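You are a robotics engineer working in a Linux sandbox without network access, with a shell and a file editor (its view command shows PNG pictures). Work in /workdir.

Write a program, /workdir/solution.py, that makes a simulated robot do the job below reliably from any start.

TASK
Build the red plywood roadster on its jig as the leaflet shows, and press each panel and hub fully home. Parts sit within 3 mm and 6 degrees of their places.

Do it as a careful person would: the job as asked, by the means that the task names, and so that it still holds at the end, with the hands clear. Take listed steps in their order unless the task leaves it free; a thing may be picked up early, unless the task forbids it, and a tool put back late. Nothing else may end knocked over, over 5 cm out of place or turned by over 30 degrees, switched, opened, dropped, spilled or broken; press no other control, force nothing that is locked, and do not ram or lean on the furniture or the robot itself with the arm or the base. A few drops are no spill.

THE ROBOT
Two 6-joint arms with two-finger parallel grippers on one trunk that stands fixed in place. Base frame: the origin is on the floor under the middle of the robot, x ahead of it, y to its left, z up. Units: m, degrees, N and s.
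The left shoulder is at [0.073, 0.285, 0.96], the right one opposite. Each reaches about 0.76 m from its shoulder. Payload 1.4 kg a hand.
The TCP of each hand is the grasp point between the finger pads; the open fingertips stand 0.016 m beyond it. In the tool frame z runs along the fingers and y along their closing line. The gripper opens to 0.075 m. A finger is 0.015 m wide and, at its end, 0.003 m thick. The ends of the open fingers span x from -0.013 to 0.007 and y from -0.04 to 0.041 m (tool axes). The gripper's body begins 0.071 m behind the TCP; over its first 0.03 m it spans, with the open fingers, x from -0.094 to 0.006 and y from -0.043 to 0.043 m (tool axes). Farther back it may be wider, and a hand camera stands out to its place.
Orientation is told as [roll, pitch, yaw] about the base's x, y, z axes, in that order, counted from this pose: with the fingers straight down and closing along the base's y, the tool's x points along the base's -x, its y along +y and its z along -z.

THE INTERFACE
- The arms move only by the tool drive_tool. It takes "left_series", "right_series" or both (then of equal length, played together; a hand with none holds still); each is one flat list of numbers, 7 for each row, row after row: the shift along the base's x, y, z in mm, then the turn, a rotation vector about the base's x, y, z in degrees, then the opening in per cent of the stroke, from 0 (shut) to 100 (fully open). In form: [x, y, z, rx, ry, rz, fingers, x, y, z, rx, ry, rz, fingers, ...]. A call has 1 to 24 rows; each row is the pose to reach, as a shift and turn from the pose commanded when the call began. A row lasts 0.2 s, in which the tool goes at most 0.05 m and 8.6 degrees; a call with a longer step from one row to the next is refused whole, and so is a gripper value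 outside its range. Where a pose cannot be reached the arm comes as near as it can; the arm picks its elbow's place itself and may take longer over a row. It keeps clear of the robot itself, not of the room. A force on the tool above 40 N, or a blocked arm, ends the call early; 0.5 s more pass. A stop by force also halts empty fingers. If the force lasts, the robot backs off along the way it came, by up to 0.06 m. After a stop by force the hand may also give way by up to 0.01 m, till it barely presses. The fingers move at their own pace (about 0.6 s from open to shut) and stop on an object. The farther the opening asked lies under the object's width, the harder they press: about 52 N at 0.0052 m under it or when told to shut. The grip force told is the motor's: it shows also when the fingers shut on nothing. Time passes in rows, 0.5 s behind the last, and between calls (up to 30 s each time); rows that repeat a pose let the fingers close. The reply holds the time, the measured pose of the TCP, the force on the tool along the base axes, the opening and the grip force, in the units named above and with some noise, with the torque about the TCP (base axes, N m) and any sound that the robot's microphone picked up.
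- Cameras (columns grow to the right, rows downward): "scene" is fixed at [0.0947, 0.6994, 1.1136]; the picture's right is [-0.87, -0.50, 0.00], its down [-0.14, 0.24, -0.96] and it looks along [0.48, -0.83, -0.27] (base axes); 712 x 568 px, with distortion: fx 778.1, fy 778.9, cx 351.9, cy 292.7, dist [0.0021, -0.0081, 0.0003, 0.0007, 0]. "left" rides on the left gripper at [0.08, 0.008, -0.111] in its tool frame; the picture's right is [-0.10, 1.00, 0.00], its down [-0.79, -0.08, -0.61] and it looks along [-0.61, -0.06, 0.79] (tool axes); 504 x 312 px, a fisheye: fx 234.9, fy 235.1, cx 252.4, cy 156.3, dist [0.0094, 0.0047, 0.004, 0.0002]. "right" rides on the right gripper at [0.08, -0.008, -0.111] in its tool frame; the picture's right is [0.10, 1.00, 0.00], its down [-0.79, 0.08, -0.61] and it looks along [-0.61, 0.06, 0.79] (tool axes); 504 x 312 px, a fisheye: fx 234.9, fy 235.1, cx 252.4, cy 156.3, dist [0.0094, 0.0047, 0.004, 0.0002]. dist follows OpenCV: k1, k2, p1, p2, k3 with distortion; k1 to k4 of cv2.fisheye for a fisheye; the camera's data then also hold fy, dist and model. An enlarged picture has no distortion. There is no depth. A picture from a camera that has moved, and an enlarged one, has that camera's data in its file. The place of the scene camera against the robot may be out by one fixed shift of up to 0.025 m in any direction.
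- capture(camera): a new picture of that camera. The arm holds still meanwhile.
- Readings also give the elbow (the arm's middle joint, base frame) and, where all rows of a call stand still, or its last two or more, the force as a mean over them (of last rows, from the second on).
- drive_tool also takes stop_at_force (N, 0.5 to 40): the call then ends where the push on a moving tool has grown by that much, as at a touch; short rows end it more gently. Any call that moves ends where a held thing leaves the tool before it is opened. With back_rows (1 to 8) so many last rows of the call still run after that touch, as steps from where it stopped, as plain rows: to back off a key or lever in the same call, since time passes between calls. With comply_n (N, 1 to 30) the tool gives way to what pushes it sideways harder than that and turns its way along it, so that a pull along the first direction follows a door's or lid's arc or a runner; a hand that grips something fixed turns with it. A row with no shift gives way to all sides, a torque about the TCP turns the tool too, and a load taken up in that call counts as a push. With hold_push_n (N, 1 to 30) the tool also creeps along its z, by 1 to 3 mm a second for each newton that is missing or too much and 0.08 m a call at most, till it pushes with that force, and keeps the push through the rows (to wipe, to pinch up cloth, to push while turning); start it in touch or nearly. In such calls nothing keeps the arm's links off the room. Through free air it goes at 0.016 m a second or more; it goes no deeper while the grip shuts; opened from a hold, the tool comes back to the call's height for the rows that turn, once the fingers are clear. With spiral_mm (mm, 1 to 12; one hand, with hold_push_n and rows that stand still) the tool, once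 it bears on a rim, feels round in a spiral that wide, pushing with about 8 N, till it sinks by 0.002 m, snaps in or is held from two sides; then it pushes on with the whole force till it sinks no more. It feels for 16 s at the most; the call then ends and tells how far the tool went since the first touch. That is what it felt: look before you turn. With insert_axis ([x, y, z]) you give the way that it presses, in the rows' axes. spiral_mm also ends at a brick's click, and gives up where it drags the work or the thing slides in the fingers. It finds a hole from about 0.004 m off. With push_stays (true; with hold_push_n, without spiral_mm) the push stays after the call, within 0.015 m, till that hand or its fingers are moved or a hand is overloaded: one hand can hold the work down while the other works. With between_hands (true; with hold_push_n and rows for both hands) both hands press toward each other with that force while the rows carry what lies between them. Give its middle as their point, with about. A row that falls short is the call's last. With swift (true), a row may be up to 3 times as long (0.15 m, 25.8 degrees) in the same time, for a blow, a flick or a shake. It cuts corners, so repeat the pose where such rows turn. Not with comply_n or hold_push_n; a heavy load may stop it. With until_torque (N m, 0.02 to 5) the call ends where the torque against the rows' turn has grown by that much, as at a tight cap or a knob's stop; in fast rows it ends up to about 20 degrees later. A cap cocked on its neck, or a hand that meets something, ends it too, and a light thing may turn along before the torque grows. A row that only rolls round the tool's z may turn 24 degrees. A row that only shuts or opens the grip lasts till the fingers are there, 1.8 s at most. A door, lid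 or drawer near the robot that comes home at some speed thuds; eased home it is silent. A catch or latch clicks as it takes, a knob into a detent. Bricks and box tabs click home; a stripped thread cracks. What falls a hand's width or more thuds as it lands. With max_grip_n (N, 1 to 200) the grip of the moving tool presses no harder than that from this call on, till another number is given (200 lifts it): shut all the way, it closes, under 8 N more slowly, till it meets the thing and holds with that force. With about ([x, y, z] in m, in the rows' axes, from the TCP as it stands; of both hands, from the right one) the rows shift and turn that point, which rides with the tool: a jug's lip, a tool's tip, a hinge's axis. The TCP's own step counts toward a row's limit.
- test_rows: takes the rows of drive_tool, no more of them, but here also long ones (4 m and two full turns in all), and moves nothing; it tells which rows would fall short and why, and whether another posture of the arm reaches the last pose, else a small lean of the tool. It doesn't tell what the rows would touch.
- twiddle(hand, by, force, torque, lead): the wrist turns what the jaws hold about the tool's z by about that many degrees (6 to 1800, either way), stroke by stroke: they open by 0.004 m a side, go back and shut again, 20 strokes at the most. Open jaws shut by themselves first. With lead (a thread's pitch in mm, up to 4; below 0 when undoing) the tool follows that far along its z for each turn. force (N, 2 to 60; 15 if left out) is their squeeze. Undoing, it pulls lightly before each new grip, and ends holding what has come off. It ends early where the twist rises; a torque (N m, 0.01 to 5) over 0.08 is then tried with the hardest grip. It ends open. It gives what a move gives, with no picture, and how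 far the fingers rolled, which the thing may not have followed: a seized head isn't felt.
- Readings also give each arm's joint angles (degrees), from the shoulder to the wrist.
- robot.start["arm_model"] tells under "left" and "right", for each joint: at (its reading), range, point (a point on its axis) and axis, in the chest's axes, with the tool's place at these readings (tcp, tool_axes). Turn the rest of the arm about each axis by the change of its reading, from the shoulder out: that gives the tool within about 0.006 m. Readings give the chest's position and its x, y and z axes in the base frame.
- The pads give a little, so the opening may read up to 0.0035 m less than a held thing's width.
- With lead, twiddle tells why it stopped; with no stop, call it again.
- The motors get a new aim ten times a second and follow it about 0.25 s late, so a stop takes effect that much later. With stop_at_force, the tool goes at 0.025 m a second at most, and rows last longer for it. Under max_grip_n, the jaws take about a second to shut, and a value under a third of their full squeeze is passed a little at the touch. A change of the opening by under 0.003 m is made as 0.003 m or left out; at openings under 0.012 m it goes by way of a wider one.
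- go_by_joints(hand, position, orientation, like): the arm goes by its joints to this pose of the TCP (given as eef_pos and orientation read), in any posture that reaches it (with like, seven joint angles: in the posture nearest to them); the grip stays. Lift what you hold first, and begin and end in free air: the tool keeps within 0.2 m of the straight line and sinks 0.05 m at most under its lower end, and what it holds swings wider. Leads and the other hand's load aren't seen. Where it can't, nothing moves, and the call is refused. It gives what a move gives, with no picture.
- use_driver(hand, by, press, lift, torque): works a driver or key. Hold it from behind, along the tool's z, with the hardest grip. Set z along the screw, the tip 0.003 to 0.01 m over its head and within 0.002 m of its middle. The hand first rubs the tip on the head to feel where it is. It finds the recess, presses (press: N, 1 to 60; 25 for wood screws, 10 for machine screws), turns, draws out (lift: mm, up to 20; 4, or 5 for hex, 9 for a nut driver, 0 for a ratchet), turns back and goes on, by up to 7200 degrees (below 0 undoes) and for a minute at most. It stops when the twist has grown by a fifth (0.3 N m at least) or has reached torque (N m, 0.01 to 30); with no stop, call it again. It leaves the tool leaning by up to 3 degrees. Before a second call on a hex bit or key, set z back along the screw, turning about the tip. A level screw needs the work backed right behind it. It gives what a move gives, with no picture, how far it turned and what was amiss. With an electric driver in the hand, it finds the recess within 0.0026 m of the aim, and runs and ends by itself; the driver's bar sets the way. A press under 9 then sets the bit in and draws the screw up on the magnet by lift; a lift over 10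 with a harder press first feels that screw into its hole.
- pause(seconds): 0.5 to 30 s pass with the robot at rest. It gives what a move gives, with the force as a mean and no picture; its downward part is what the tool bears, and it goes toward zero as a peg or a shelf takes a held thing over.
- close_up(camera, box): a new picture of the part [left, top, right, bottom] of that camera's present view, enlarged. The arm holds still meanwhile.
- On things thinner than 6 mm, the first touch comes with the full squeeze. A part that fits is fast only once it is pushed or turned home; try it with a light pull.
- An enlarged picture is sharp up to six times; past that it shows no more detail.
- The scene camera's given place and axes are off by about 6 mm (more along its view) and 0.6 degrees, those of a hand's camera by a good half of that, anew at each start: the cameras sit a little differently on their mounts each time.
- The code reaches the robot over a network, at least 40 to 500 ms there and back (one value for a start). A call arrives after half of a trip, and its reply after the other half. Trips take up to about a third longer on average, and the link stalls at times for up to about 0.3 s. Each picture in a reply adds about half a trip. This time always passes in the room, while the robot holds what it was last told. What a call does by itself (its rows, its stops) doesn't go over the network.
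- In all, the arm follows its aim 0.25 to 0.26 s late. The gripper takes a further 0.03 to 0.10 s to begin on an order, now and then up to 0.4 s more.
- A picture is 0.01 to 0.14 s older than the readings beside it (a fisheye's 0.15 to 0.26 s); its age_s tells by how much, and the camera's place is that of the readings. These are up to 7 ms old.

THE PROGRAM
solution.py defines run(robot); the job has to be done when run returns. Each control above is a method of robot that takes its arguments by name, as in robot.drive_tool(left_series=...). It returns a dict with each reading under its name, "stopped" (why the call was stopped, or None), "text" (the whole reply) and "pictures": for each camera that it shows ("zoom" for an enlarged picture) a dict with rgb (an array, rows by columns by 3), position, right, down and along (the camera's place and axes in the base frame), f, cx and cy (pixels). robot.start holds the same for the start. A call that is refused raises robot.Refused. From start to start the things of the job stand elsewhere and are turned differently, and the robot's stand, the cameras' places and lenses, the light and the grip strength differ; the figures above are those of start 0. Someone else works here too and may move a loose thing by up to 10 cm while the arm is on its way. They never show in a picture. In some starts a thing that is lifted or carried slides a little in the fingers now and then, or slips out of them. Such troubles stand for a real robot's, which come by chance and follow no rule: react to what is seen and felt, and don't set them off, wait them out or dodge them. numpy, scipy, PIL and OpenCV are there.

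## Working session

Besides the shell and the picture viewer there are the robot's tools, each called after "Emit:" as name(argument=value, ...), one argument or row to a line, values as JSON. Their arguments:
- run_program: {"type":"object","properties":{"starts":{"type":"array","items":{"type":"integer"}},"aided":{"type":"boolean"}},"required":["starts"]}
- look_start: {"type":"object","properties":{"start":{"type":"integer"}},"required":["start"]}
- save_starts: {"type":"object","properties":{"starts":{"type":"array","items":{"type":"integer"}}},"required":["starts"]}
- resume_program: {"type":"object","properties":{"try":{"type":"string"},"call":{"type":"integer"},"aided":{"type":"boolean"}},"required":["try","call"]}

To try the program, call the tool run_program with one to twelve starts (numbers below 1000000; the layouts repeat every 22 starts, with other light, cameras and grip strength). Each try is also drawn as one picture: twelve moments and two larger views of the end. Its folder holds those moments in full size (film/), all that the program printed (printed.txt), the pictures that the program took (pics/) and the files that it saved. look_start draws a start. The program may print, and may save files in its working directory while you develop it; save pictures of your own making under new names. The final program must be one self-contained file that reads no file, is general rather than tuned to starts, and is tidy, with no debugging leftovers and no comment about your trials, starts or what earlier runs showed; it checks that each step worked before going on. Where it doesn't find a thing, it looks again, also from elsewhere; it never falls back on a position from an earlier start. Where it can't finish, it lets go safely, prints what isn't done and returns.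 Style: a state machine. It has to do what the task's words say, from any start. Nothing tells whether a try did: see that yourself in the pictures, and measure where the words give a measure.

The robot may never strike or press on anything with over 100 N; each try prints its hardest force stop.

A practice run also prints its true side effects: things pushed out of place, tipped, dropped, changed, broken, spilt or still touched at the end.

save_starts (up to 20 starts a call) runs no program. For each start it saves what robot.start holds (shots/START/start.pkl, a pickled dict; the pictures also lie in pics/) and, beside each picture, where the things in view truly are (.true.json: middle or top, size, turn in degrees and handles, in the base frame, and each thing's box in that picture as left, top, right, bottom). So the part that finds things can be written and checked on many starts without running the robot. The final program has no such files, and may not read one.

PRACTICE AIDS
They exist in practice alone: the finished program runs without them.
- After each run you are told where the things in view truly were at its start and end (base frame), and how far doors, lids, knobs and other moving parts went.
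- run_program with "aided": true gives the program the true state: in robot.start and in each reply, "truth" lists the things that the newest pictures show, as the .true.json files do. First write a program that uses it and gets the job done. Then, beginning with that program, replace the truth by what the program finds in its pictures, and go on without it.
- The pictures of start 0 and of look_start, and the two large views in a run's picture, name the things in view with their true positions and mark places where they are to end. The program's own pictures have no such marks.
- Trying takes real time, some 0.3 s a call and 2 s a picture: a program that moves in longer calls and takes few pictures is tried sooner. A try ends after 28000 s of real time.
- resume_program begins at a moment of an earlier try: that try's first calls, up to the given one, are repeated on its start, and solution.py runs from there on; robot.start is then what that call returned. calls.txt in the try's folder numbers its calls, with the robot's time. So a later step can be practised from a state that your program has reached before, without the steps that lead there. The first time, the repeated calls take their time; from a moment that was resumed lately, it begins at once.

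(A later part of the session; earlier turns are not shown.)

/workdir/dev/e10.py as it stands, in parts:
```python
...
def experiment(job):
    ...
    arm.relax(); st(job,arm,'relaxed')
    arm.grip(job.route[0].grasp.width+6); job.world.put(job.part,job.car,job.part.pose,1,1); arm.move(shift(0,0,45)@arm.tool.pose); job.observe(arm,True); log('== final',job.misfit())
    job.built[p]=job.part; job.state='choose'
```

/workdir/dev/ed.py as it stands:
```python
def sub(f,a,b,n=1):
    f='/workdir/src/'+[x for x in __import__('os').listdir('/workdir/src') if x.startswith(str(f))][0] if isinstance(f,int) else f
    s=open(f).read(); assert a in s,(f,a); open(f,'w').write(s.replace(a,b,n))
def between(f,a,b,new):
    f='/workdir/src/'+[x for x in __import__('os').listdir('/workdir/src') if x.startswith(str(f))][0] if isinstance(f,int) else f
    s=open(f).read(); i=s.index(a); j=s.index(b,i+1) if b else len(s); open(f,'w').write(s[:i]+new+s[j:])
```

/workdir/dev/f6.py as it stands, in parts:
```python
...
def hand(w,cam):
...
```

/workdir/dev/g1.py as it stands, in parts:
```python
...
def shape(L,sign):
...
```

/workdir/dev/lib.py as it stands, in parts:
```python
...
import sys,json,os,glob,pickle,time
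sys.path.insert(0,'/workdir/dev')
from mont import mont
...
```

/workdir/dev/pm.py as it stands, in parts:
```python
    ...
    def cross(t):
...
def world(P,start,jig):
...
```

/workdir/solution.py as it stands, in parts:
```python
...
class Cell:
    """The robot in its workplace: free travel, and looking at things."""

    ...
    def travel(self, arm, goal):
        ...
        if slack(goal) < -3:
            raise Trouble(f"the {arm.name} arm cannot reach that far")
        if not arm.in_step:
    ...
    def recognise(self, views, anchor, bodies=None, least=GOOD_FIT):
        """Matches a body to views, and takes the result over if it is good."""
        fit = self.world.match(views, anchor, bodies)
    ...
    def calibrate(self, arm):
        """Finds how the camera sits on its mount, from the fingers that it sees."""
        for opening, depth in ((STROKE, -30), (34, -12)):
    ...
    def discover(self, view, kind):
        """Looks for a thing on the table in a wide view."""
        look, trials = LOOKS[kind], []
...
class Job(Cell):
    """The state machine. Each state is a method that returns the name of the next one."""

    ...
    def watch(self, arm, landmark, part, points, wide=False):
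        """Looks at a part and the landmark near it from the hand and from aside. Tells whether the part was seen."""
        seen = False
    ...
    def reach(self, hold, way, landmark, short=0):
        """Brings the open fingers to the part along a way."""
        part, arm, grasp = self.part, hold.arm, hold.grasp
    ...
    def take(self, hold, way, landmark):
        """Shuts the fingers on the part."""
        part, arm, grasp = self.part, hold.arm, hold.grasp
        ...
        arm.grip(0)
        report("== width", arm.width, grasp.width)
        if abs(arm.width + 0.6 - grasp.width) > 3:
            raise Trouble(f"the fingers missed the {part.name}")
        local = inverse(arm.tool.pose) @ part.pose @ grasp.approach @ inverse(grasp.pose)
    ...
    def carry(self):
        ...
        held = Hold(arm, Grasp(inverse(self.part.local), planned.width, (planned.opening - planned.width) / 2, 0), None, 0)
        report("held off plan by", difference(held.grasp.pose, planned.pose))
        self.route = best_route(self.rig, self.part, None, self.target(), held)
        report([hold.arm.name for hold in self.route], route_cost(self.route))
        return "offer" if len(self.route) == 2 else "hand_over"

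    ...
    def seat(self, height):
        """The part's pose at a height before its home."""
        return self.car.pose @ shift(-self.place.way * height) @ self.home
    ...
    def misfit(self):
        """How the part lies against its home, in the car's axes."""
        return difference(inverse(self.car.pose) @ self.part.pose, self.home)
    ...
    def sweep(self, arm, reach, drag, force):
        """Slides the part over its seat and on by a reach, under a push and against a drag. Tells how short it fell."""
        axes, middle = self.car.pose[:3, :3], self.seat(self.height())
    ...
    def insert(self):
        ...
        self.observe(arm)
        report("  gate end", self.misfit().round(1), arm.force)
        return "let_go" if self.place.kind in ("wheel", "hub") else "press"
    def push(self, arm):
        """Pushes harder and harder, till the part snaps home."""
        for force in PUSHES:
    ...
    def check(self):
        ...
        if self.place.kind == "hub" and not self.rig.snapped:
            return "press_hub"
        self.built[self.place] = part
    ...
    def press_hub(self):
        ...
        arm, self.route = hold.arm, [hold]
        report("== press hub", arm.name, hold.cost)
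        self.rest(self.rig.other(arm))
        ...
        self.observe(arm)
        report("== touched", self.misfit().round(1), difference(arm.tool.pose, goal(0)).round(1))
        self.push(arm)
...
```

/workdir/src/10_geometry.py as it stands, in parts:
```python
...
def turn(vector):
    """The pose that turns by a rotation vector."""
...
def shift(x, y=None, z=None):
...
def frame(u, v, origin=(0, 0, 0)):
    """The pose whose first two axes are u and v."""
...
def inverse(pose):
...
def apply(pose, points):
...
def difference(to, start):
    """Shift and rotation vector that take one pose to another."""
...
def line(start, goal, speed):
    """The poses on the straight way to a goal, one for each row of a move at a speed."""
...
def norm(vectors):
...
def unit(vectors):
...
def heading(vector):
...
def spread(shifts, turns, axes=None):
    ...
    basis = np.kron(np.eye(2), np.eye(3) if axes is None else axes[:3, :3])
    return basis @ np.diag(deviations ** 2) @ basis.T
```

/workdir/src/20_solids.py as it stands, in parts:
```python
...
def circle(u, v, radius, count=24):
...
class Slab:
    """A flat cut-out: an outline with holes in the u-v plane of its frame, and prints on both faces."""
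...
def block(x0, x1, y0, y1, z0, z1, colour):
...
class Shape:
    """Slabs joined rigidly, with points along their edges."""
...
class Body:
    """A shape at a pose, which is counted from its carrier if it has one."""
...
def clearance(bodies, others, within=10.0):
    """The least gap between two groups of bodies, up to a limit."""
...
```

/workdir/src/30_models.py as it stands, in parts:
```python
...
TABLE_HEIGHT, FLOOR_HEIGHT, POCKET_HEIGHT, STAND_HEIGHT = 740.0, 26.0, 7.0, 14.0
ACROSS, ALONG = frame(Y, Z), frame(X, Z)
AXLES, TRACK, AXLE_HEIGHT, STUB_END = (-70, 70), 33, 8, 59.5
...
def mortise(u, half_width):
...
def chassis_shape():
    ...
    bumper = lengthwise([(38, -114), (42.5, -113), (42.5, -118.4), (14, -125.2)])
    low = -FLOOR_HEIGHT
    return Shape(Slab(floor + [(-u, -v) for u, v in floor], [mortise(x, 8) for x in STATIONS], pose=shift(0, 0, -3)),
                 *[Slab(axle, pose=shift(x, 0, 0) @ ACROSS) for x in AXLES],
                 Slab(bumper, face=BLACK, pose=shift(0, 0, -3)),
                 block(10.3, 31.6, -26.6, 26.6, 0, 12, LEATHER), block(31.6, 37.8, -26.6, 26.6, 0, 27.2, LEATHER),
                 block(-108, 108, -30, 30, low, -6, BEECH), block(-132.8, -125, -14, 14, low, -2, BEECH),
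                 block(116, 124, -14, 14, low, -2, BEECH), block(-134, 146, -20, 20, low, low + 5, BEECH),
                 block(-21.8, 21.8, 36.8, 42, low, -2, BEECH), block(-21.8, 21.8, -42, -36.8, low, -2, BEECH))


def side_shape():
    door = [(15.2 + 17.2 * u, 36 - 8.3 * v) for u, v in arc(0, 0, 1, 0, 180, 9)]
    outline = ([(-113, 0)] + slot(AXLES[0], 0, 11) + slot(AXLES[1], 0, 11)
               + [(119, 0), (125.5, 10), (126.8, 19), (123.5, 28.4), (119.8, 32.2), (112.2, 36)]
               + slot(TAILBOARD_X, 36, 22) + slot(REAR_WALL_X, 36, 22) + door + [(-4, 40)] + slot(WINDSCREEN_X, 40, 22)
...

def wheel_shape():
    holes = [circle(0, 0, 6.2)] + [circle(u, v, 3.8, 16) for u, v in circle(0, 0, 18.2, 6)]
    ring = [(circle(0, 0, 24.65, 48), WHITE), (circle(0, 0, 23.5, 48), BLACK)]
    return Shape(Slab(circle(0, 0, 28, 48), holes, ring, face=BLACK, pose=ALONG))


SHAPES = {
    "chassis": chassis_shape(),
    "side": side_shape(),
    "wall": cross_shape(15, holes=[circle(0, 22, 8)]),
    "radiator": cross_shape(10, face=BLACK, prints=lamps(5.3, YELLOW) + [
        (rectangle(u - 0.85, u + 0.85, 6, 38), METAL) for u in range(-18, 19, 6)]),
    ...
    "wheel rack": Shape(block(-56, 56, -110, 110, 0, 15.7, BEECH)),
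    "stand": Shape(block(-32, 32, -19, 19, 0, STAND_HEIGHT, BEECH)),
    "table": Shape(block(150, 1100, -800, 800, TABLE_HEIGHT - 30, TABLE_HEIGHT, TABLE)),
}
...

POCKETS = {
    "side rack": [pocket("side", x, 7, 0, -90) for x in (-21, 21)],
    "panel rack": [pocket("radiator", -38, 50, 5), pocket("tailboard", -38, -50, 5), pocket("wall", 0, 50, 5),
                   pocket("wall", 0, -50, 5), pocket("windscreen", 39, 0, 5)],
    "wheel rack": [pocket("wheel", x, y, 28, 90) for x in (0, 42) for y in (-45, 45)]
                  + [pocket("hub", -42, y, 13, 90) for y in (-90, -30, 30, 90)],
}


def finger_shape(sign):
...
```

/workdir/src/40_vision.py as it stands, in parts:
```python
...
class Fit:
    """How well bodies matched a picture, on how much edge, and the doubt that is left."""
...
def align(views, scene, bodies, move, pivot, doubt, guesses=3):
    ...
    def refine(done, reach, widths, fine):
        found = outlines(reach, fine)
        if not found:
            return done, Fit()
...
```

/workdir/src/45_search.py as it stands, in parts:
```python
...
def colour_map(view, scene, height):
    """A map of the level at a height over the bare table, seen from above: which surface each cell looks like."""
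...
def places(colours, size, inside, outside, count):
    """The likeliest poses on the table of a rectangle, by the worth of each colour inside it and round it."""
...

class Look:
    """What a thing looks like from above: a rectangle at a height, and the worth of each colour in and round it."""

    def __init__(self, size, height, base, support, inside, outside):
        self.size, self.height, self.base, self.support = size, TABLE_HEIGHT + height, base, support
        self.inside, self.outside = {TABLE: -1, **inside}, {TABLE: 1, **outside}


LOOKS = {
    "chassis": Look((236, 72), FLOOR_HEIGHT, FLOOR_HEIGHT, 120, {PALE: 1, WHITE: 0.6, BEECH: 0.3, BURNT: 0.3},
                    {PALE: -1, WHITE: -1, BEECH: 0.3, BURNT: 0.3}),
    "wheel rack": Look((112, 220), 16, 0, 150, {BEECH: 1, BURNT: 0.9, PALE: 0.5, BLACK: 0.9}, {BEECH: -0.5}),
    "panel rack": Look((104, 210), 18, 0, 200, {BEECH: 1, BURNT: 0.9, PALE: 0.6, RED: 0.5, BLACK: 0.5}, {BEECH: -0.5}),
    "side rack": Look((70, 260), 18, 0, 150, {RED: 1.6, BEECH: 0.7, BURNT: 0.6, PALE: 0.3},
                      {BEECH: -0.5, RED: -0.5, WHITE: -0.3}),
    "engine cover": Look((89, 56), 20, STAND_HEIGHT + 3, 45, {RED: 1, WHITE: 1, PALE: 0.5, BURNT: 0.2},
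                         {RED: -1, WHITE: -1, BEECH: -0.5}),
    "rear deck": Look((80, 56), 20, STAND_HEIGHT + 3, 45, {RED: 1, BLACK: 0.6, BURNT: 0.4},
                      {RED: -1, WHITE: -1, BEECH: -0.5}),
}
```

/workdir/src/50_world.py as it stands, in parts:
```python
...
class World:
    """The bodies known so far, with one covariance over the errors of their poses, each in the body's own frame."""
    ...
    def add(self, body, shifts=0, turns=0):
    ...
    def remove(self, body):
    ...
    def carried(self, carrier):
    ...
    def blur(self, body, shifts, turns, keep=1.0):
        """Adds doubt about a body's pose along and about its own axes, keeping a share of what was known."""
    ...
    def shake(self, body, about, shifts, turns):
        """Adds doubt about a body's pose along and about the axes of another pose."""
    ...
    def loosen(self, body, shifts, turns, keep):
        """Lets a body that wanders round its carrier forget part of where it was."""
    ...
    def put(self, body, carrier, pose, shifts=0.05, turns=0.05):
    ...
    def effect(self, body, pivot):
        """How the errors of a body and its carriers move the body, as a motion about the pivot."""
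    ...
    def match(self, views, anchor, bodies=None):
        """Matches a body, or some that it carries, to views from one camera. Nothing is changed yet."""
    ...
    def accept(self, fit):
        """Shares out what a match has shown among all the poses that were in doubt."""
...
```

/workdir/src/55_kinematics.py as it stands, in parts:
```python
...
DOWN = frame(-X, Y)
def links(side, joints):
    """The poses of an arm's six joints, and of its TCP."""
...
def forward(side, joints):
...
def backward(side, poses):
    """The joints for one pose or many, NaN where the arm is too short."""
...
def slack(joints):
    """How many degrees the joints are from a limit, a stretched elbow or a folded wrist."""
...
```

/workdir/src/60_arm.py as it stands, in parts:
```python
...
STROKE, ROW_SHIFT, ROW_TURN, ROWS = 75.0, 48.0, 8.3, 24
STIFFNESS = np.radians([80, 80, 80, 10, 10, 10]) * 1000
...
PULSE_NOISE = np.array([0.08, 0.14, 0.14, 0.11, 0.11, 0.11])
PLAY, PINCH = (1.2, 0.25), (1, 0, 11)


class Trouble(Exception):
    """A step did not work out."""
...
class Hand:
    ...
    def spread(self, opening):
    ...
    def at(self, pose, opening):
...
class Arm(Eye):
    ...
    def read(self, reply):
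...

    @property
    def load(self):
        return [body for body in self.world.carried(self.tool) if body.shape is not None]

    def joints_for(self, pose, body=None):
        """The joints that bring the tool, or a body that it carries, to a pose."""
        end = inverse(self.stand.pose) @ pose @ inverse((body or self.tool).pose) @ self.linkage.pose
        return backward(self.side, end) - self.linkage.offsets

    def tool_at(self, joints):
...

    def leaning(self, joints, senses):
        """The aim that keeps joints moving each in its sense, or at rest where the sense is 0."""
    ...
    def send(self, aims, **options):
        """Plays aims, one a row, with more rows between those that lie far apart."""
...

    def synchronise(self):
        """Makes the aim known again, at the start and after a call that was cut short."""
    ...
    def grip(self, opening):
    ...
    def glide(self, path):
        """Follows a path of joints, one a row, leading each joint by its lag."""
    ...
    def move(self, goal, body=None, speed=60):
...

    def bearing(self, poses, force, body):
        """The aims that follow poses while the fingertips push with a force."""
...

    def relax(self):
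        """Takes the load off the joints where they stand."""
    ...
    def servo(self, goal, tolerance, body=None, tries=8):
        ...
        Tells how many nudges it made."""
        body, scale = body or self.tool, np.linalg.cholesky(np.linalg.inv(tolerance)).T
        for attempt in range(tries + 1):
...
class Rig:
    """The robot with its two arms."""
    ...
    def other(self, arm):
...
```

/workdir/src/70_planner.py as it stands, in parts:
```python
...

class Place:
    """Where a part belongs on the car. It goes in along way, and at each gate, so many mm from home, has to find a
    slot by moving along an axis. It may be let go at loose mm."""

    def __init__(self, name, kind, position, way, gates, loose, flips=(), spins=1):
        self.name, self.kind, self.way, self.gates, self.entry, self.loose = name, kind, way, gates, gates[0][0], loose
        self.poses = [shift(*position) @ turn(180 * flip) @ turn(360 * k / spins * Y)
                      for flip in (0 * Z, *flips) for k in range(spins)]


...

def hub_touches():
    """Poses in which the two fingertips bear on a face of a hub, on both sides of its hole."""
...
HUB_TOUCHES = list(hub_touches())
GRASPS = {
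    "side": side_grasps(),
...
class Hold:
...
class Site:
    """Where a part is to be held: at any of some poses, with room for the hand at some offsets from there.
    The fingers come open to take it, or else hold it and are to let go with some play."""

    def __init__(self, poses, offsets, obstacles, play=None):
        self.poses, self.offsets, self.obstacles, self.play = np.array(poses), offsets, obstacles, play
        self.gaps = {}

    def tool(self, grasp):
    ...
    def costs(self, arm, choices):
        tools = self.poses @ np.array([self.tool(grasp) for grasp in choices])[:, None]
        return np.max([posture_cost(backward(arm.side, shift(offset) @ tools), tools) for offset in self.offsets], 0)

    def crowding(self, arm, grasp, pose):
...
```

```bash
cd /workdir && cp -r src /tmp/src_c5 && cat > /tmp/e.py <<'E'
import sys; sys.path.insert(0,'/workdir/dev')
from ed import *
# ---- models
between(30,'''    low = -FLOOR_HEIGHT
    return Shape(Slab(floor''','def side_shape','''    return Shape(Slab(floor + [(-u, -v) for u, v in floor], [mortise(x, 8) for x in STATIONS], pose=shift(0, 0, -3)),
                 *[Slab(axle, pose=shift(x, 0, 0) @ ACROSS) for x in AXLES],
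                 Slab(bumper, face=BLACK, pose=shift(0, 0, -3)),
                 block(10.3, 31.6, -26.6, 26.6, 0, 12, LEATHER), block(31.6, 37.8, -26.6, 26.6, 0, 27.2, LEATHER))


def jig_shape():
    stops = [(-132.8, -125, -14, 14), (116, 124, -14, 14), (-21.8, 21.8, 36.8, 42), (-21.8, 21.8, -42, -36.8)]
    return Shape(block(-108, 108, -30, 30, 0, FLOOR_HEIGHT - 6, BEECH), block(-134, 146, -20, 20, 0, 5, BEECH),
                 *[block(*stop, 0, FLOOR_HEIGHT - 2, BEECH) for stop in stops])


''')
between(30,'def wheel_shape','SHAPES = {','''def wheel_shape():
    ring = [(circle(0, 0, 24.65, 48), WHITE), (circle(0, 0, 23.5, 48), BLACK)]
    return Shape(Slab(circle(0, 0, 28, 48), [circle(0, 0, 6.2)], ring, face=BLACK, pose=ALONG))


''')
sub(30,'''    "stand": Shape(block(-32, 32, -19, 19, 0, STAND_HEIGHT, BEECH)),
''','''    "cover stand": Shape(block(-32, 32, -19, 19, 0, STAND_HEIGHT, BEECH)),
    "deck stand": Shape(block(-32, 32, -19, 19, 0, STAND_HEIGHT, BEECH)),
    "jig": jig_shape(),
''')
sub(30,'''POCKETS = {
''','''POCKETS = {
    "jig": [("chassis", shift(0, 0, FLOOR_HEIGHT))],
    "cover stand": [("engine cover", shift(0, 0, STAND_HEIGHT + 3))],
    "deck stand": [("rear deck", shift(0, 0, STAND_HEIGHT + 3))],
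''')
sub(30,'''for y in (-90, -30, 30, 90)],
}
''','''for y in (-90, -30, 30, 90)],
}
LYING, STANDING = ((0.5, 0.5, 0.05), (0.1, 0.1, 0.5)), (0.4, 0.8)
''')
# ---- search
between(45,'class Look:',None,'''class Look:
    """What a thing looks like from above: a rectangle at a height, and the worth of each colour in and round it."""

    def __init__(self, size, height, support, inside, outside):
        self.size, self.height, self.support = size, TABLE_HEIGHT + height, support
        self.inside, self.outside = {TABLE: -1, **inside}, {TABLE: 1, **outside}


LOOKS = {
    "jig": Look((236, 72), FLOOR_HEIGHT, 120, {PALE: 1, WHITE: 0.6, BEECH: 0.3, BURNT: 0.3},
                {PALE: -1, WHITE: -1, BEECH: 0.3, BURNT: 0.3}),
    "wheel rack": Look((112, 220), 16, 150, {BEECH: 1, BURNT: 0.9, PALE: 0.5, BLACK: 0.9}, {BEECH: -0.5}),
    "panel rack": Look((104, 210), 18, 200, {BEECH: 1, BURNT: 0.9, PALE: 0.6, RED: 0.5, BLACK: 0.5}, {BEECH: -0.5}),
    "side rack": Look((70, 260), 18, 150, {RED: 1.6, BEECH: 0.7, BURNT: 0.6, PALE: 0.3},
                      {BEECH: -0.5, RED: -0.5, WHITE: -0.3}),
    "cover stand": Look((89, 56), 20, 45, {RED: 1, WHITE: 1, PALE: 0.5, BURNT: 0.2}, {RED: -1, WHITE: -1, BEECH: -0.5}),
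    "deck stand": Look((80, 56), 20, 45, {RED: 1, BLACK: 0.6, BURNT: 0.4}, {RED: -1, WHITE: -1, BEECH: -0.5}),
}
''')
# ---- arm
sub(60,'''PLAY, PINCH = (1.2, 0.25), (1, 0, 11)
''','''PLAY, PINCH = (1.2, 0.25), (1, 0, 11)
SMOOTH = np.array([True, False, False, True, True, True])
''')
sub(60,'''    def leaning(self, joints, senses):''','''    def phantom(self, joints, opening):
        """The solid parts of the arm and its load, as they would be at some joints."""
        bones = links(self.side, joints + self.linkage.offsets)[2:]
        return (self.ghost.at(self.tool_at(joints), opening)
                + [Body(limb.name, limb.shape, pose) for limb, pose in zip(self.limbs, bones)]
                + [Body(body.name, body.shape, body.local, self.ghost.tool) for body in self.load])

    def leaning(self, joints, senses):''')
sub(60,'''    @property
    def load(self):
        return [body for body in self.world.carried(self.tool) if body.shape is not None]
''','''    @property
    def load(self):
        return [body for body in self.world.carried(self.tool) if body.shape is not None]

    @property
    def solids(self):
        return self.hand.bodies + self.limbs + self.load
''')
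between(60,'    def bearing(','    def relax','''    def withdraw(self, offset, speed=60):
        """Shifts the tool by an offset, or by as much of it as is within reach."""
        poses = line(self.tool.pose, shift(offset) @ self.tool.pose, speed)
        poses = list(itertools.takewhile(lambda pose: slack(self.joints_for(pose)) > -2, poses))
        if poses:
            self.glide(self.path(poses, None))

    def bearing(self, poses, force, body=None, tolerance=None):
        """The aims that follow poses while the fingertips push with a force. Given a tolerance, the shoulder and the
        elbow, which move in jerks, stay at rest, and the other joints keep to the poses as well as they can."""
        steps, rates = self.path(poses, body) - self.joints, self.linkage.effect(apply(self.tool.pose, PINCH))
        onward = np.linalg.solve(rates, np.r_[unit(force), 0, 0, 0])
        if tolerance is not None:
            effects = whitening(tolerance) @ self.linkage.effect((body or self.tool).pose[:3, 3])
            instead = np.linalg.pinv(effects * SMOOTH) @ effects
            steps, onward = steps @ instead.T, instead @ onward
        senses = np.clip((np.diff(np.vstack([steps[:1], steps]), axis=0) + 0.2 * onward) / 0.01, -1, 1)
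        return list(self.leaning(self.joints + steps, senses) + np.degrees(force @ rates[:3]) / STIFFNESS)

''')
sub(60,'body, scale = body or self.tool, np.linalg.cholesky(np.linalg.inv(tolerance)).T','body, scale = body or self.tool, whitening(tolerance)')
sub(10,'''    return basis @ np.diag(deviations ** 2) @ basis.T
''','''    return basis @ np.diag(deviations ** 2) @ basis.T


def whitening(covariance):
    """The matrix that measures a motion in standard deviations."""
    return np.linalg.cholesky(np.linalg.inv(covariance)).T
''')
sub(60,'''    def synchronise(self):''','''    def can_aim(self, aim):
        """Whether the robot would accept an aim, which it does not where that lies in its own body."""
        row = np.r_[difference(forward(self.side, aim), forward(self.side, self.aim)), 100 * self.opening / STROKE]
        text = self.rig.call("test_rows", **{self.name + "_series": row.tolist()})["text"]
        report("test_rows", text)
        return "short" not in text

    def synchronise(self):''')
# ---- planner
between(70,'def hub_touches','GRASPS = {','''def touches(spot, push, width):
    """Poses in which both fingertips, a width apart, bear on a face round a spot."""
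    corners = np.array([(5.5, 0, FINGERTIP), (7, 0, FINGERTIP - 1.5), (-4, 0, FINGERTIP), (-7, 0, FINGERTIP - 1.5)])
    for angle, lean in itertools.product(range(0, 360, 15), range(-70, 71, 10)):
        axis = apply(turn(angle * push), X)
        pose = frame(np.cross(axis, apply(turn(lean * axis), push)), axis, spot)
        yield Grasp(pose @ shift(-corners[np.argmax(apply(pose, corners) @ push)]), width, 0, 0.0)


''')
sub(70,'''    def __init__(self, poses, offsets, obstacles, play=None):
        self.poses, self.offsets, self.obstacles, self.play = np.array(poses), offsets, obstacles, play
        self.gaps = {}
''','''    def __init__(self, poses, offsets, obstacles, play=None, push=None):
        self.poses, self.offsets, self.obstacles, self.play = np.array(poses), offsets, obstacles, play
        self.push, self.gaps = push, {}
''')
sub(70,'''    The fingers come open to take it, or else hold it and are to let go with some play."""''','''    The fingers come open to take it, or else hold it and are to let go with some play. They may have to push there."""''')
sub(70,'''        return np.max([posture_cost(backward(arm.side, shift(offset) @ tools), tools) for offset in self.offsets], 0)
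''','''        costs = np.max([posture_cost(backward(arm.side, shift(offset) @ tools), tools) for offset in self.offsets], 0)
        return costs if self.push is None else costs + norm(np.cross(tools[..., :3, 2], self.push)) ** 2
''')
sub(70,'''class Place:
    """Where a part belongs on the car. It goes in along way, and at each gate, so many mm from home, has to find a
    slot by moving along an axis. It may be let go at loose mm."""

    def __init__(self, name, kind, position, way, gates, loose, flips=(), spins=1):
        self.name, self.kind, self.way, self.gates, self.entry, self.loose = name, kind, way, gates, gates[0][0], loose
''','''class Place:
    """Where a part belongs on the car. It goes in along way, and at each gate, so many mm from home, has to find a
    slot by moving along an axis. It may be let go at loose mm. The last push leans toward the middle of the jig."""

    def __init__(self, name, kind, position, way, gates, loose, flips=(), spins=1):
        self.name, self.kind, self.way, self.gates, self.entry, self.loose = name, kind, way, gates, gates[0][0], loose
        self.level = way @ Z == 0
        self.push = unit(way - 0.2 * Z if self.level else way - 0.12 * np.sign(position[1]) * Y)
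''')
E
python3 /tmp/e.py && cat > src/80_cell.py <<'E'
# -------------------------------------------------------------------------------------------------------------- cell

REST = np.array([0, -10, 72, 68, 90, 0.0])
OUTLOOKS = [(390, 340, 1000, 0), (420, 340, 1010, 22), (400, 200, 990, 20), (430, 430, 970, 12), (480, 260, 960, 35)]
GOOD_FIT, ROOM = 0.45, 30.0


def report(*words):
    print(*words)


class Cell:
    """The robot in its workplace: free travel, and looking at things."""

    def __init__(self, robot):
        self.world = World()
        self.rig = Rig(robot, self.world)
        self.found = {}

    def obstacles(self, *exempt):
        """Everything but the arms, what they hold, and some more bodies."""
        riding = [body for arm in self.rig.arms for body in arm.solids]
        return [body for body in self.world.scene if body not in riding and body not in exempt]

    def travel(self, arm, goal):
        """Takes an arm through free air to some joints, by a bow that keeps it clear, and slowly where it is narrow."""
        if slack(goal) < -3:
            raise Trouble(f"the {arm.name} arm cannot reach that far")
        if not arm.in_step:
            arm.synchronise()
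        obstacles = self.obstacles() + self.rig.other(arm).solids
        shares = (1 - np.cos(np.linspace(0, np.pi, int(np.abs(goal - arm.joints).max() / 2.2) + 9)))[:, None] / 2
        homeward = REST - (arm.joints + goal) / 2
        bows = [-lift * np.eye(6)[1] for lift in (0, 4, 8, 14, 22)] + [share * homeward for share in (0.4, 0.7, 1)]

        def gap(joints):
            return clearance(arm.phantom(joints, arm.width), obstacles, ROOM)

        first, last, best = gap(arm.joints), gap(goal), (np.inf,)
        for bow in bows:
            ahead = np.clip((shares - 0.12) / 0.76, 0, 1) if bow.any() else shares
            path = arm.joints + ahead * (goal - arm.joints) + bow * np.minimum(1, 4 * np.minimum(shares, 1 - shares))
            lengths = norm(np.diff([arm.tool_at(joints)[:3, 3] for joints in path], axis=0))
            run = np.r_[0, np.cumsum(lengths)]
            wanted = np.minimum(first + 0.3 * run, last + 0.3 * (run[-1] - run)).clip(0, ROOM) - 3
            lack, gaps = 100.0 * (slack(path).min() < min(slack(goal), slack(arm.joints), 1) - 1), []
            for joints, want in zip(path, wanted):
                if lack < best[0]:
                    gaps.append(gap(joints))
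                    lack = max(lack, (want - gaps[-1]) * (1 + 3 * (gaps[-1] < 3)))
            if lack < best[0]:
                best = lack, path, lengths, np.maximum(gaps[1:], 0)
            if lack <= 0:
                break
        lack, path, lengths, gaps = best
        report("  travel", arm.name, round(lack, 1), gaps.min().round(1))
        rows = np.r_[0, np.cumsum(np.maximum(lengths / (8 + 1.2 * gaps), np.abs(np.diff(path, axis=0)).max(1) / 5))]
        moments = np.linspace(0, rows[-1], int(rows[-1]) + 3)[1:]
        arm.glide(np.transpose([np.interp(moments, rows, joint) for joint in path.T]))

    def rest(self, arm):
        if np.abs(arm.joints - REST).max() > 4:
            self.travel(arm, REST)

    def recognise(self, views, anchor, bodies=None, least=GOOD_FIT):
        """Matches a body to views, and takes the result over if it is good."""
        fit = self.world.match(views, anchor, bodies)
        fit.good = fit.quality - 0.012 * np.clip(fit.surprise - 10, 0, 20) >= least and fit.support >= 12
        if fit.good:
            self.world.accept(fit)
        return fit

    def group(self, body):
        return [body] + [member for member in self.world.carried(body) if member.shape is not None]

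    def calibrate(self, arm):
        """Finds how the camera sits on its mount, from the fingers that it sees."""
        for opening, depth in ((STROKE, -30), (34, -12)):
            arm.grip(opening)
            corners = [(7, side * (opening / 2 + 8), z) for side in (-1, 1) for z in (FINGERTIP + 3, depth)]
            self.recognise([arm.view(apply(arm.tool.pose, corners))], arm.jaws, arm.hand.fingers, 0.35)

    def suppose(self, kind, pose):
        body = self.world.add(Body(kind, SHAPES[kind], pose), (12, 12, 0.5), (0.1, 0.1, 4))
        for name, local in POCKETS[kind]:
            self.world.add(Body(name, SHAPES[name], local, body), *(STANDING if "rack" in kind else LYING))
        return body

    def discover(self, view, kind):
        """Looks for a thing on the table in a wide view."""
        look, trials = LOOKS[kind], []
        for spot in places(colour_map(view, self.world.scene, look.height), look.size, look.inside, look.outside, 3):
            for half_turn in (0, 180):
                body = self.suppose(kind, spot @ turn(half_turn * Z))
                fit = self.world.match([view], body, self.group(body))
                trials += [(fit, body.pose)] if fit.support > look.support else []
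                self.world.remove(body)
            if any(fit.quality > 0.65 for fit, _ in trials):
                break
        fit, pose = max(trials, key=lambda trial: trial[0].quality, default=(Fit(), None))
        if fit.quality > 0.53:
            fit.anchor = self.found[kind] = self.suppose(kind, pose)
            self.world.accept(fit)

    def survey(self):
        """Finds the jig, the racks and the covers, from as many outlooks as it takes."""
        for number, (x, y, z, tilt) in enumerate(OUTLOOKS):
            for arm in self.rig.arms[::-1]:
                if number == 0 or len(self.found) < len(LOOKS):
                    self.travel(arm, arm.joints_for(shift(x, y * arm.side, z) @ turn(-tilt * Y) @ DOWN))
                    arm.grip(12)
                    view = arm.view()
                    for body in self.found.values():
                        self.recognise([view], body, self.group(body), 0.55)
                    for kind in LOOKS:
                        if kind not in self.found and (kind == "jig" or "jig" in self.found):
                            self.discover(view, kind)
                if number == 0:
                    self.calibrate(arm)
        if len(self.found) < len(LOOKS):
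            raise Trouble("not found: " + ", ".join(kind for kind in LOOKS if kind not in self.found))
        for arm in self.rig.arms:
            self.rest(arm)
        for body in self.found.values():
            points = np.vstack([member.probes for member in self.group(body)])
            self.recognise([self.rig.overseer.view(self.widened(points, 12))], body, self.group(body), 0.55)

    def widened(self, points, margin):
        return np.vstack([points + sign * margin * axis for sign in (-1, 1) for axis in (X, Y, Z)])
E
grep -n "stand" src/60_arm.py | head -3
```

```text
66:        self.stand = self.world.add(Body("stand", None))
67:        self.world.shake(self.stand, shift(SHOULDER * (1, self.side, 1)), (5, 3, 2), 0.5)
68:        self.linkage = self.world.add(Linkage(self.side, self.stand, self.joints, self.read_pose(start)),
```

```bash
cd /workdir && cat > src/90_job.py <<'E'
# --------------------------------------------------------------------------------------------------------------- job

HOVER, LIFT = 4.0, 45.0
PUSHES, HOLD_DOWN = (10, 15, 20, 25, 30, 35), 14.0
LEVEL_TOLERANCE = spread((0.5, 1.5, 0.7), (2.5, 1.0, 2.5))


class Job(Cell):
    """The state machine. Each state is a method that returns the name of the next one."""

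    def __init__(self, robot):
        super().__init__(robot)
        self.state, self.places = "begin", leaflet()
        self.stock, self.built, self.pressers = [], {}, []
        self.car = self.stubs = self.place = self.part = self.route = self.home = None

    def run(self):
        while self.state:
            self.step()

    def step(self):
        self.state = getattr(self, self.state)()

    @property
    def way(self):
        return self.car.pose[:3, :3] @ self.place.way

    def seat(self, height):
        """The part's pose at a height before its home."""
        return self.car.pose @ shift(-self.place.way * height) @ self.home

    def misfit(self):
        """How the part lies against its home, in the car's axes."""
        return difference(inverse(self.car.pose) @ self.part.pose, self.home)

    def height(self):
        return -self.misfit()[:3] @ self.place.way

    def source(self, part, push=None):
        return Site([part.pose], [0 * Z, 20 * Z, LIFT * Z], self.obstacles(part), push=push)

    def stages(self):
        """Offsets from home: where the part is let go, where it is lined up, and where it arrives over the car."""
        before = -self.way * (self.place.entry + HOVER)
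        return [-self.way * self.place.loose, before, before + (60 * Z - 6 * self.way if self.place.level else 35 * Z)]

    def target(self):
        return Site(self.car.pose @ np.array(self.place.poses), self.stages(), self.obstacles(self.part),
                    0 if self.place.kind == "hub" else 3, None if self.place.level else self.way)

    def begin(self):
        for arm in self.rig.arms:
            arm.synchronise()
        self.survey()
        self.car, = self.world.carried(self.found["jig"])
        self.stubs = self.world.add(Body("stubs", None, carrier=self.car))
        self.stock = [part for holder in self.found.values() for part in self.world.carried(holder)]
        self.stock.remove(self.car)
        for kind, body in self.found.items():
            report(kind, body.pose[:3, 3].round(), round(heading(body.pose[:, 0]), 1))
        return "choose"

    def choose(self):
        self.place = next((place for place in self.places if place not in self.built), None)
        if self.place is None:
            return "finish"
        options = []
        for self.part in [part for part in self.stock if part.name == self.place.kind]:
            route = best_route(self.rig, self.part, self.source(self.part), self.target())
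            options.append((route_cost(route), self.part, route))
        cost, self.part, self.route = min(options, key=lambda option: option[0])
        report("==", self.place.name, round(cost, 1), [hold.arm.name for hold in self.route])
        self.rig.snapped, self.pressers = False, []
        return "pick"

    def watch(self, arm, landmark, part, points, wide=False):
        """Looks at a part and the landmark near it from the hand and from aside. Tells whether the part was seen."""
        seen = False
        for eye, focus in [(arm, None)] * wide + [(self.rig.overseer, points), (arm, points)]:
            view = eye.view(focus and focus())
            if landmark:
                self.recognise([view], landmark, self.group(landmark))
            seen |= self.recognise([view], part).good
        return seen

    def around(self, pose, size):
        return apply(pose, np.array(list(itertools.product((-size, size), repeat=3))))

    def reach(self, hold, way, landmark):
        """Brings the open fingers to the part along a way."""
        part, arm, grasp = self.part, hold.arm, hold.grasp

        def goal(back):
            return shift(-way * back) @ part.pose @ grasp.approach

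        arm.grip(grasp.opening)
        self.travel(arm, arm.joints_for(goal(LIFT)))
        self.watch(arm, landmark, part, lambda: part.probes, True)
        arm.move(goal(20))
        arm.servo(goal(20), spread((4, max(grasp.opening - grasp.width, 6) / 4, 4), (2, 3, 2), arm.tool.pose))
        arm.move(goal(1), speed=30)
        self.watch(arm, landmark, part, lambda: self.around(goal(-5), 22))
        arm.servo(goal(0), spread((1.5, 1.0, 1.5), (1.5, 2, 1.5), arm.tool.pose))

    def take(self, hold, way, landmark):
        """Shuts the fingers on the part."""
        part, arm, grasp = self.part, hold.arm, hold.grasp
        self.reach(hold, way, landmark)
        arm.grip(0)
        report("== width", arm.width, grasp.width)
        if abs(arm.width + 0.6 - grasp.width) > 3:
            raise Trouble(f"the fingers missed the {part.name}")
        local = inverse(arm.tool.pose) @ part.pose @ grasp.approach @ inverse(grasp.pose)
        axis = local[:3, :3] @ grasp.pose[:3, 1]
        local = turn(np.degrees(np.cross(axis, Y))) @ local
        local = shift(0, -apply(local, grasp.pose[:3, 3])[1], 0) @ local
        self.world.put(part, arm.tool, arm.tool.pose @ local)
        self.world.shake(part, arm.tool.pose @ shift(0, 0, 12), (1.0, 0.2, 1.0), (0.7, 2, 0.7))

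    def pick(self):
        arm = self.route[0].arm
        self.rest(self.rig.other(arm))
        self.take(self.route[0], -Z, self.part.carrier)
        self.stock.remove(self.part)
        arm.withdraw(20 * Z, 30)
        arm.withdraw((LIFT - 20) * Z)
        return "carry"

    def carry(self):
        arm, planned = self.route[0].arm, self.route[0].grasp
        self.watch(arm, None, self.part, lambda: self.part.probes)
        grasp = Grasp(inverse(self.part.local), planned.width, (planned.opening - planned.width) / 2, 0)
        report("held off plan by", difference(grasp.pose, planned.pose))
        self.route = best_route(self.rig, self.part, None, self.target(), Hold(arm, grasp, None, 0))
        report([hold.arm.name for hold in self.route], route_cost(self.route))
        return "offer" if len(self.route) == 2 else "hand_over"

    def hand_over(self):
        given, taken = self.route[:2]
        giver, part = given.arm, self.part
        self.rest(taken.arm)
        self.travel(giver, giver.joints_for(taken.pose, part))
        self.world.shake(part, giver.tool.pose @ shift(PINCH), (1, 0.05, 1), (0.3, 2, 0.3))
        self.watch(giver, None, part, lambda: part.probes)
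        self.take(taken, (part.pose @ taken.grasp.pose)[:3, 2], None)
        giver.grip(given.grasp.opening)
        giver.withdraw(-BACK_OFF * giver.tool.pose[:3, 2])
        self.rest(giver)
        self.route = self.route[1:]
        return "carry"

    def observe(self, arm, wide=False):
        part = self.part
        self.world.blur(arm.play, 0.8, 0.3)
        self.world.blur(self.car, 0.1, 0.15)
        if part.carrier is arm.tool:
            self.world.shake(part, arm.tool.pose @ shift(PINCH), (0.3, 0.05, 0.3), (0.2, 0.7, 0.2))
        return self.watch(arm, self.car, part, lambda: np.vstack([part.probes, apply(self.seat(0), part.shape.probes)]),
                          wide)

    def line_up(self, arm):
        """Brings the part just before its first gate."""
        place = self.place
        tolerance = spread((0.8, 1.2, 0.8) if place.level else (1, 1, 3), (1.2, 0.9, 0.7 + place.level))
        for _ in range(2):
            self.observe(arm)
            if arm.servo(self.seat(place.entry + HOVER - place.level), tolerance, self.part, 5) == 0:
                break

    def offer(self):
        arm, place, part = self.route[0].arm, self.place, self.part
        self.home = min(place.poses, key=lambda pose: norm(difference(self.car.pose @ pose, self.route[-1].pose)))
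        self.rest(self.rig.other(arm))
        self.travel(arm, arm.joints_for(shift(self.stages()[-1]) @ self.seat(0), part))
        self.observe(arm, True)
        arm.move(self.seat(place.entry + HOVER + 1), part)
        self.line_up(arm)
        return "insert"

    def bear(self, arm, poses, force):
        """Takes the part through some poses under a light push."""
        aims = arm.bearing(poses, force, self.part, LEVEL_TOLERANCE if self.place.level else None)
        arm.send(aims[1:] + aims[-1:] * 2)

    def advance(self, arm, height, force):
        self.bear(arm, line(self.part.pose, self.seat(height), 15), force * self.way)

    def sweep(self, arm, reach, drag, force):
        """Slides the part over its seat and on by a reach, under a push and against a drag. Tells how short it fell."""
        reach, middle = self.car.pose[:3, :3] @ reach, self.seat(self.height())
        end = shift(reach) @ middle
        poses = line(self.part.pose, middle, 8) if norm(difference(middle, self.part.pose)) > 1 else []
        self.bear(arm, [self.part.pose] + poses + line(middle, end, 5), force * self.way + drag * unit(reach))
        return (end - self.part.pose)[:3, 3] @ unit(reach)

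    def pass_gate(self, arm, gate, axis):
        if self.height() > gate + 10:
            arm.move(self.seat(gate + 4), self.part, 30)
        self.advance(arm, min(self.height(), gate) - 4, 0.01)
        drag = 0.5
        for attempt in range(10):
            self.observe(arm)
            report("  gate", gate, self.misfit().round(1), arm.force)
            if self.height() < gate - 2:
                return True
            if self.place.level and abs(self.misfit()[2]) > 1.4:
                arm.move(self.seat(gate + HOVER - 1), self.part, 30)
                self.line_up(arm)
                self.advance(arm, gate - 4, 0.01)
                continue
            sense = -np.sign(self.misfit()[:3] @ axis)
            short = self.sweep(arm, sense * (1.0 + 0.4 * attempt) * axis, drag, 2 - 0.5 * self.place.level)
            report("  swept", sense, drag, self.misfit().round(1), arm.force)
            self.advance(arm, self.height() - 2, 2.5 - 0.5 * self.place.level)
            drag = np.clip(drag + 0.2 * short, 0, 3)
        return False

    def insert(self):
        arm, place = self.route[0].arm, self.place
        for gate, axis in place.gates:
            if self.height() > gate - 2 and not self.pass_gate(arm, gate, axis):
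                raise Trouble(f"the {place.name} does not go in")
        if place.kind == "wheel":
            arm.move(self.seat(2), self.part, 20)
        self.advance(arm, self.height() - 3 if place.level else 0, 1.5 if place.level else 2.5)
        self.observe(arm)
        report("  gate end", self.misfit().round(1), arm.force)
        return "let_go" if place.level else "press"

    def push(self, arm):
        """Pushes harder and harder, till the part snaps home."""
        self.pressers.append(arm)
        for force in PUSHES:
            light, hard = (arm.bearing([arm.tool.pose], amount * self.place.push)[0] for amount in (2, force))
            if self.rig.snapped or not arm.can_aim(hard):
                break
            try:
                arm.send([*np.linspace(light, hard, 4), hard, hard, hard, *np.linspace(hard, light, 4)[1:], light])
            except Trouble:
                arm.synchronise()
            report("== push", force, self.rig.snapped, self.misfit().round(1), arm.width)
        self.world.loosen(self.car, *LYING, 0.3)

    def press(self):
        self.push(self.route[0].arm)
        return "let_go"

    def let_go(self):
        arm, part, place = self.route[0].arm, self.part, self.place
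        if place.kind == "hub":
            self.advance(arm, self.height(), 0.7)
        else:
            arm.relax()
            self.observe(arm)
        self.world.put(part, self.stubs if place.level else self.car,
                       self.seat(0 if self.rig.snapped else max(self.height(), 0)), 0.1, 0.1)
        arm.grip(self.route[0].grasp.width + (4 if place.kind == "hub" else 6))
        if place.kind == "hub":
            arm.send(arm.bearing(line(arm.tool.pose, shift(14 * Z) @ arm.tool.pose, 20), 0.7 * self.way))
        arm.withdraw(LIFT * Z)
        return "check"

    def check(self):
        arm, part, place = self.route[0].arm, self.part, self.place
        self.world.loosen(self.car, *LYING, 0.7)
        if not self.rig.snapped:
            self.world.blur(part, (1, 2, 1) if place.level else 1.5, 5 if place.level else 2)
        seen = self.observe(arm, True)
        report("== final", place.name, seen, self.rig.snapped, self.misfit().round(1))
        if place.kind != "wheel" and not self.rig.snapped and len(self.pressers) < 3:
            return "press_hub" if place.kind == "hub" else "press_again"
        self.built[place] = part
        return "choose"

    def press_again(self):
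        """Takes a panel that stands in its slots anew, with a grasp that is chosen for pushing."""
        site = self.source(self.part, self.way)
        holds = [hold for arm in self.rig.arms for hold in site.holds(arm, GRASPS[self.part.name], 1)]
        if not holds:
            raise Trouble(f"the {self.place.name} is out of reach")
        self.route = [min(holds, key=lambda hold: hold.cost + 3 * self.pressers.count(hold.arm))]
        self.rest(self.rig.other(self.route[0].arm))
        self.take(self.route[0], -Z, self.car)
        return "press"

    def hold_down(self, arm, busy):
        """Bears on one of the covers, well away from the bodies that will be busy with the car."""
        site, options = Site([self.car.pose], [6 * Z, LIFT * Z], self.obstacles(), 0, -Z), []
        for x in (-82, -58, 64, 88):
            for hold in site.holds(arm, list(touches((x, 0, 50), -Z, 0)), 12):
                bodies = arm.phantom(arm.joints_for(hold.pose @ hold.grasp.pose), 0)
                options.append((hold.cost + 200 / max(clearance(bodies, busy, 100), 1), hold.grasp.pose))
        cost, spot = min(options, key=lambda option: option[0], default=(np.inf, None))
        report("== hold down", cost, spot is not None and spot[:3, 2:].T)
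        if cost > 30:
            raise Trouble("there is no room to hold the car down")
        arm.grip(0)
        self.travel(arm, arm.joints_for(shift(LIFT * Z) @ self.car.pose @ spot))
        self.recognise([arm.view()], self.car, self.group(self.car))
        arm.move(shift(2 * Z) @ self.car.pose @ spot)
        light, hard = (arm.bearing([self.car.pose @ spot], -force * Z)[0] for force in (1, HOLD_DOWN))
        arm.send([light, light, *np.linspace(light, hard, 5), hard])

    def press_hub(self):
        """One hand holds the car down while the fingertips of the other push the hub along its stub."""
        part, out = self.part, -self.way
        offsets = [0 * Z, 14 * out, 14 * out + LIFT * Z]
        site = Site([self.car.pose @ shift(self.home[:3, 3])], offsets, self.obstacles(part), 0, self.way)
        choices = list(touches(Z - 3 * self.place.way, self.place.way, 16))
        holds = [hold for arm in self.rig.arms for hold in site.holds(arm, choices, 1)]
        if not holds:
            raise Trouble(f"the {self.place.name} is out of reach")
        hold = min(holds, key=lambda hold: hold.cost)
        arm, helper, self.route = hold.arm, self.rig.other(hold.arm), [hold]
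        report("== press hub", arm.name, hold.cost, hold.grasp.pose[:3, :3].T.ravel())

        def goal(height):
            return shift(out * height) @ self.car.pose @ shift(self.home[:3, 3]) @ hold.grasp.pose

        self.rest(helper)
        arm.grip(hold.grasp.width)
        self.travel(arm, arm.joints_for(shift(LIFT * Z) @ goal(14)))
        self.observe(arm, True)
        arm.move(goal(self.height() + 6))
        self.hold_down(helper, arm.phantom(arm.joints, arm.width))
        for _ in range(2):
            self.observe(arm)
            if arm.servo(goal(self.height() + 3), spread((1.2, 1.5, 1.2), 3), None, 5) == 0:
                break
        report("== before", self.misfit().round(1), difference(arm.tool.pose, goal(self.height())).round(1))
        aims = arm.bearing(line(arm.tool.pose, goal(self.height() - 2), 15), 0.5 * self.way, None, spread((0.7, 1.5, 0.7), 5))
        arm.send(aims + aims[-1:] * 2)
        aims = arm.bearing(line(arm.tool.pose, goal(1), 10), 4 * self.way)
        arm.send(aims + aims[-1:] * 2)
        self.world.put(part, self.stubs, self.seat(2), (0.3, 3, 0.3), 2)
        self.observe(arm)
        report("== touched", self.misfit().round(1), difference(arm.tool.pose, goal(0)).round(1), arm.force, helper.force)
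        self.push(arm)
        report("== pushed", difference(arm.tool.pose, goal(0)).round(1), arm.force, helper.force)
        arm.relax()
        arm.withdraw(10 * out, 30)
        helper.relax()
        helper.withdraw(LIFT * Z)
        self.rest(helper)
        arm.withdraw(LIFT * Z)
        if self.rig.snapped:
            self.world.put(part, self.stubs, self.seat(0), 0.1, 0.1)
        return "check"

    def finish(self):
        for arm in self.rig.arms:
            self.rest(arm)
        return None


def run(robot):
    Job(robot).run()
E
cat > dev/fake.py <<'E'
from lib import *
LAY=pickle.load(open('/workdir/dev/layouts.pkl','rb'))
class FakeRobot:
    def __init__(s,n): s.start=pickle.load(open(f'/workdir/shots/{n}/start.pkl','rb'))
def fakejob(n,upto=0):
    job=Job(FakeRobot(n));W=job.world;R=dict(LAY[n])
    R['jig']=R['chassis']@shift(0,0,-26);R['cover stand']=R['engine cover']@shift(0,0,-17);R['deck stand']=R['rear deck']@shift(0,0,-17)
    for k in POCKETS: job.found[k]=job.suppose(k,R[k])
    job.car,=W.carried(job.found['jig']);job.stubs=W.add(Body('stubs',None,carrier=job.car))
    job.stock=[p for h in job.found.values() for p in W.carried(h) if p is not job.car]
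    for a in job.rig.arms: setq(a,REST)
    for pl in job.places[:upto]: build(job,pl)
    return job
def setq(a,q):
    a.joints=a.aim=q;a.in_step=True;a.linkage.read(q,forward(a.side,q))
    for limb,pose in zip(a.limbs,links(a.side,q)[2:]): limb.local=pose
def build(job,pl,p=None):
    p=p or [p for p in job.stock if p.name==pl.kind][0];job.stock.remove(p);p.carrier=job.stubs if pl.level else job.car;p.local=pl.poses[0];job.built[pl]=p;return p
def tilt(T): return np.degrees(np.arccos(-T[2,2]))
E
cat > dev/p3.py <<'E'
from fake import *
for n in map(int,sys.argv[1:]):
    job=fakejob(n,13);print('layout',n,job.car.pose[:2,3].round())
    for pl in job.places[13:]:
        t=time.time();job.place=pl;job.part=part=build(job,pl);job.home=pl.poses[0];out=-job.way
        offsets = [0 * Z, 14 * out, 14 * out + LIFT * Z]
        site = Site([job.car.pose @ shift(job.home[:3, 3])], offsets, job.obstacles(part), 0, job.way)
        choices = list(touches(Z - 3 * pl.way, pl.way, 16))
        holds = [hold for arm in job.rig.arms for hold in site.holds(arm, choices, 1)]
        if not holds: print(pl.name,'none');continue
        h=min(holds,key=lambda h:h.cost);a=h.arm;q=a.joints_for(h.pose@h.grasp.pose);busy=a.phantom(q,16);o=job.rig.other(a)
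        site, options = Site([job.car.pose], [6 * Z, LIFT * Z], job.obstacles(), 0, -Z), []
        for x in (-82, -58, 64, 88):
            for hold in site.holds(o, list(touches((x, 0, 50), -Z, 0)), 12):
                g=clearance(o.phantom(o.joints_for(hold.pose @ hold.grasp.pose), 0),busy,100)
                options.append((hold.cost + 200 / max(g, 1),g,x,tilt(hold.grasp.pose)))
        setq(a,q);off=a.bearing([a.tool.pose],25*pl.push)[0]-q;setq(a,REST)
        print('  %-16s'%pl.name,a.name[0],'c%.1f'%h.cost,'z',h.grasp.pose[:3,2].round(1),'x',h.grasp.pose[:3,0].round(1),off.round(),'| hold',np.round(min(options),0),'%.1fs'%(time.time()-t))
E
cd dev && python3 p3.py 0 2 11 7
```

```text
layout 0 [508. -51.]
  rear left hub    l c3.3 z [ 0.2 -0.6 -0.7] x [ 0.2  0.8 -0.6] [  9.   2.  -2.  -9. -18.   1.] | hold [ 11.  21. -82.  20.] 0.6s
  rear right hub   r c3.4 z [ 0.   0.5 -0.9] x [0.  0.9 0.5] [  9.   2.  -0.  -4. -15.   1.] | hold [  5.  59. -82.  20.] 0.6s
  front left hub   l c3.2 z [ 0.2 -0.6 -0.7] x [ 0.2  0.8 -0.6] [  7.   1.  -4. -13. -17.   1.] | hold [ 6. 67. 88. 40.] 0.6s
  front right hub  r c3.5 z [ 0.   0.5 -0.9] x [0.  0.9 0.5] [  7.   2.  -1.  -5. -15.   1.] | hold [ 6. 80. 88. 50.] 0.6s
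layout 2 [558. 100.]
  rear left hub    l c3.2 z [ 0.2 -0.3 -0.9] x [-0.1 -0.9  0.3] [ 10.   3.   0.  -1. -18.   1.] | hold [  7.  51. -82.  50.] 0.5s
  rear right hub   r c3.7 z [ 0.4  0.6 -0.7] x [ 0.3 -0.8 -0.6] [ 10.   2.  -2.  -7. -19.   2.] | hold [12. 24. 88. 50.] 0.6s
  front left hub   l c3.0 z [-0.  -0.3 -0.9] x [ 0.  -0.9  0.3] [  8.   2.   0.  -4. -18.   1.] | hold [ 7. 66. 64. 60.] 0.5s
  front right hub  r c3.1 z [ 0.2  0.6 -0.7] x [ 0.2 -0.8 -0.6] [  8.   2.  -4. -13. -17.   1.] | hold [ 7. 57. 64. 40.] 0.6s
layout 11 [458. -50.]
  rear left hub    l c3.2 z [ 0.2 -0.6 -0.7] x [ 0.2  0.8 -0.6] [  9.   2.  -3. -11. -18.   1.] | hold [  8.  29. -82.   0.] 0.6s
  rear right hub   r c3.3 z [ 0.   0.3 -0.9] x [0.  0.9 0.3] [  9.   3.  -1.  -6. -18.   1.] | hold [  5.  51. -82.  20.] 0.6s
  front left hub   l c3.3 z [ 0.  -0.6 -0.8] x [ 0.   0.8 -0.6] [  6.   1.  -4. -16. -15.   1.] | hold [ 7. 48. 88. 30.] 0.6s
  front right hub  r c3.6 z [ 0.   0.6 -0.8] x [ 0.  -0.8 -0.6] [  6.   2.  -2. -10. -19.   1.] | hold [ 7. 59. 88. 40.] 0.6s
layout 7 [558.   0.]
  rear left hub    l c3.8 z [ 0.2 -0.3 -0.9] x [-0.1 -0.9  0.3] [ 10.   3.  -1.  -4. -18.   0.] | hold [  8.  31. -82.  20.] 0.7s
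  rear right hub   r c3.8 z [ 0.2  0.3 -0.9] x [-0.1  0.9  0.3] [ 10.   3.  -1.  -4. -18.   0.] | hold [  8.  31. -82.  20.] 0.6s
  front left hub   l c3.3 z [ 0.2 -0.6 -0.7] x [ 0.2  0.8 -0.6] [  8.   2.  -3. -10. -19.   1.] | hold [ 7. 57. 64. 50.] 0.6s
  front right hub  r c3.3 z [ 0.2  0.6 -0.7] x [ 0.2 -0.8 -0.6] [  8.   2.  -3. -10. -19.   1.] | hold [ 7. 54. 88. 50.] 0.6s
```

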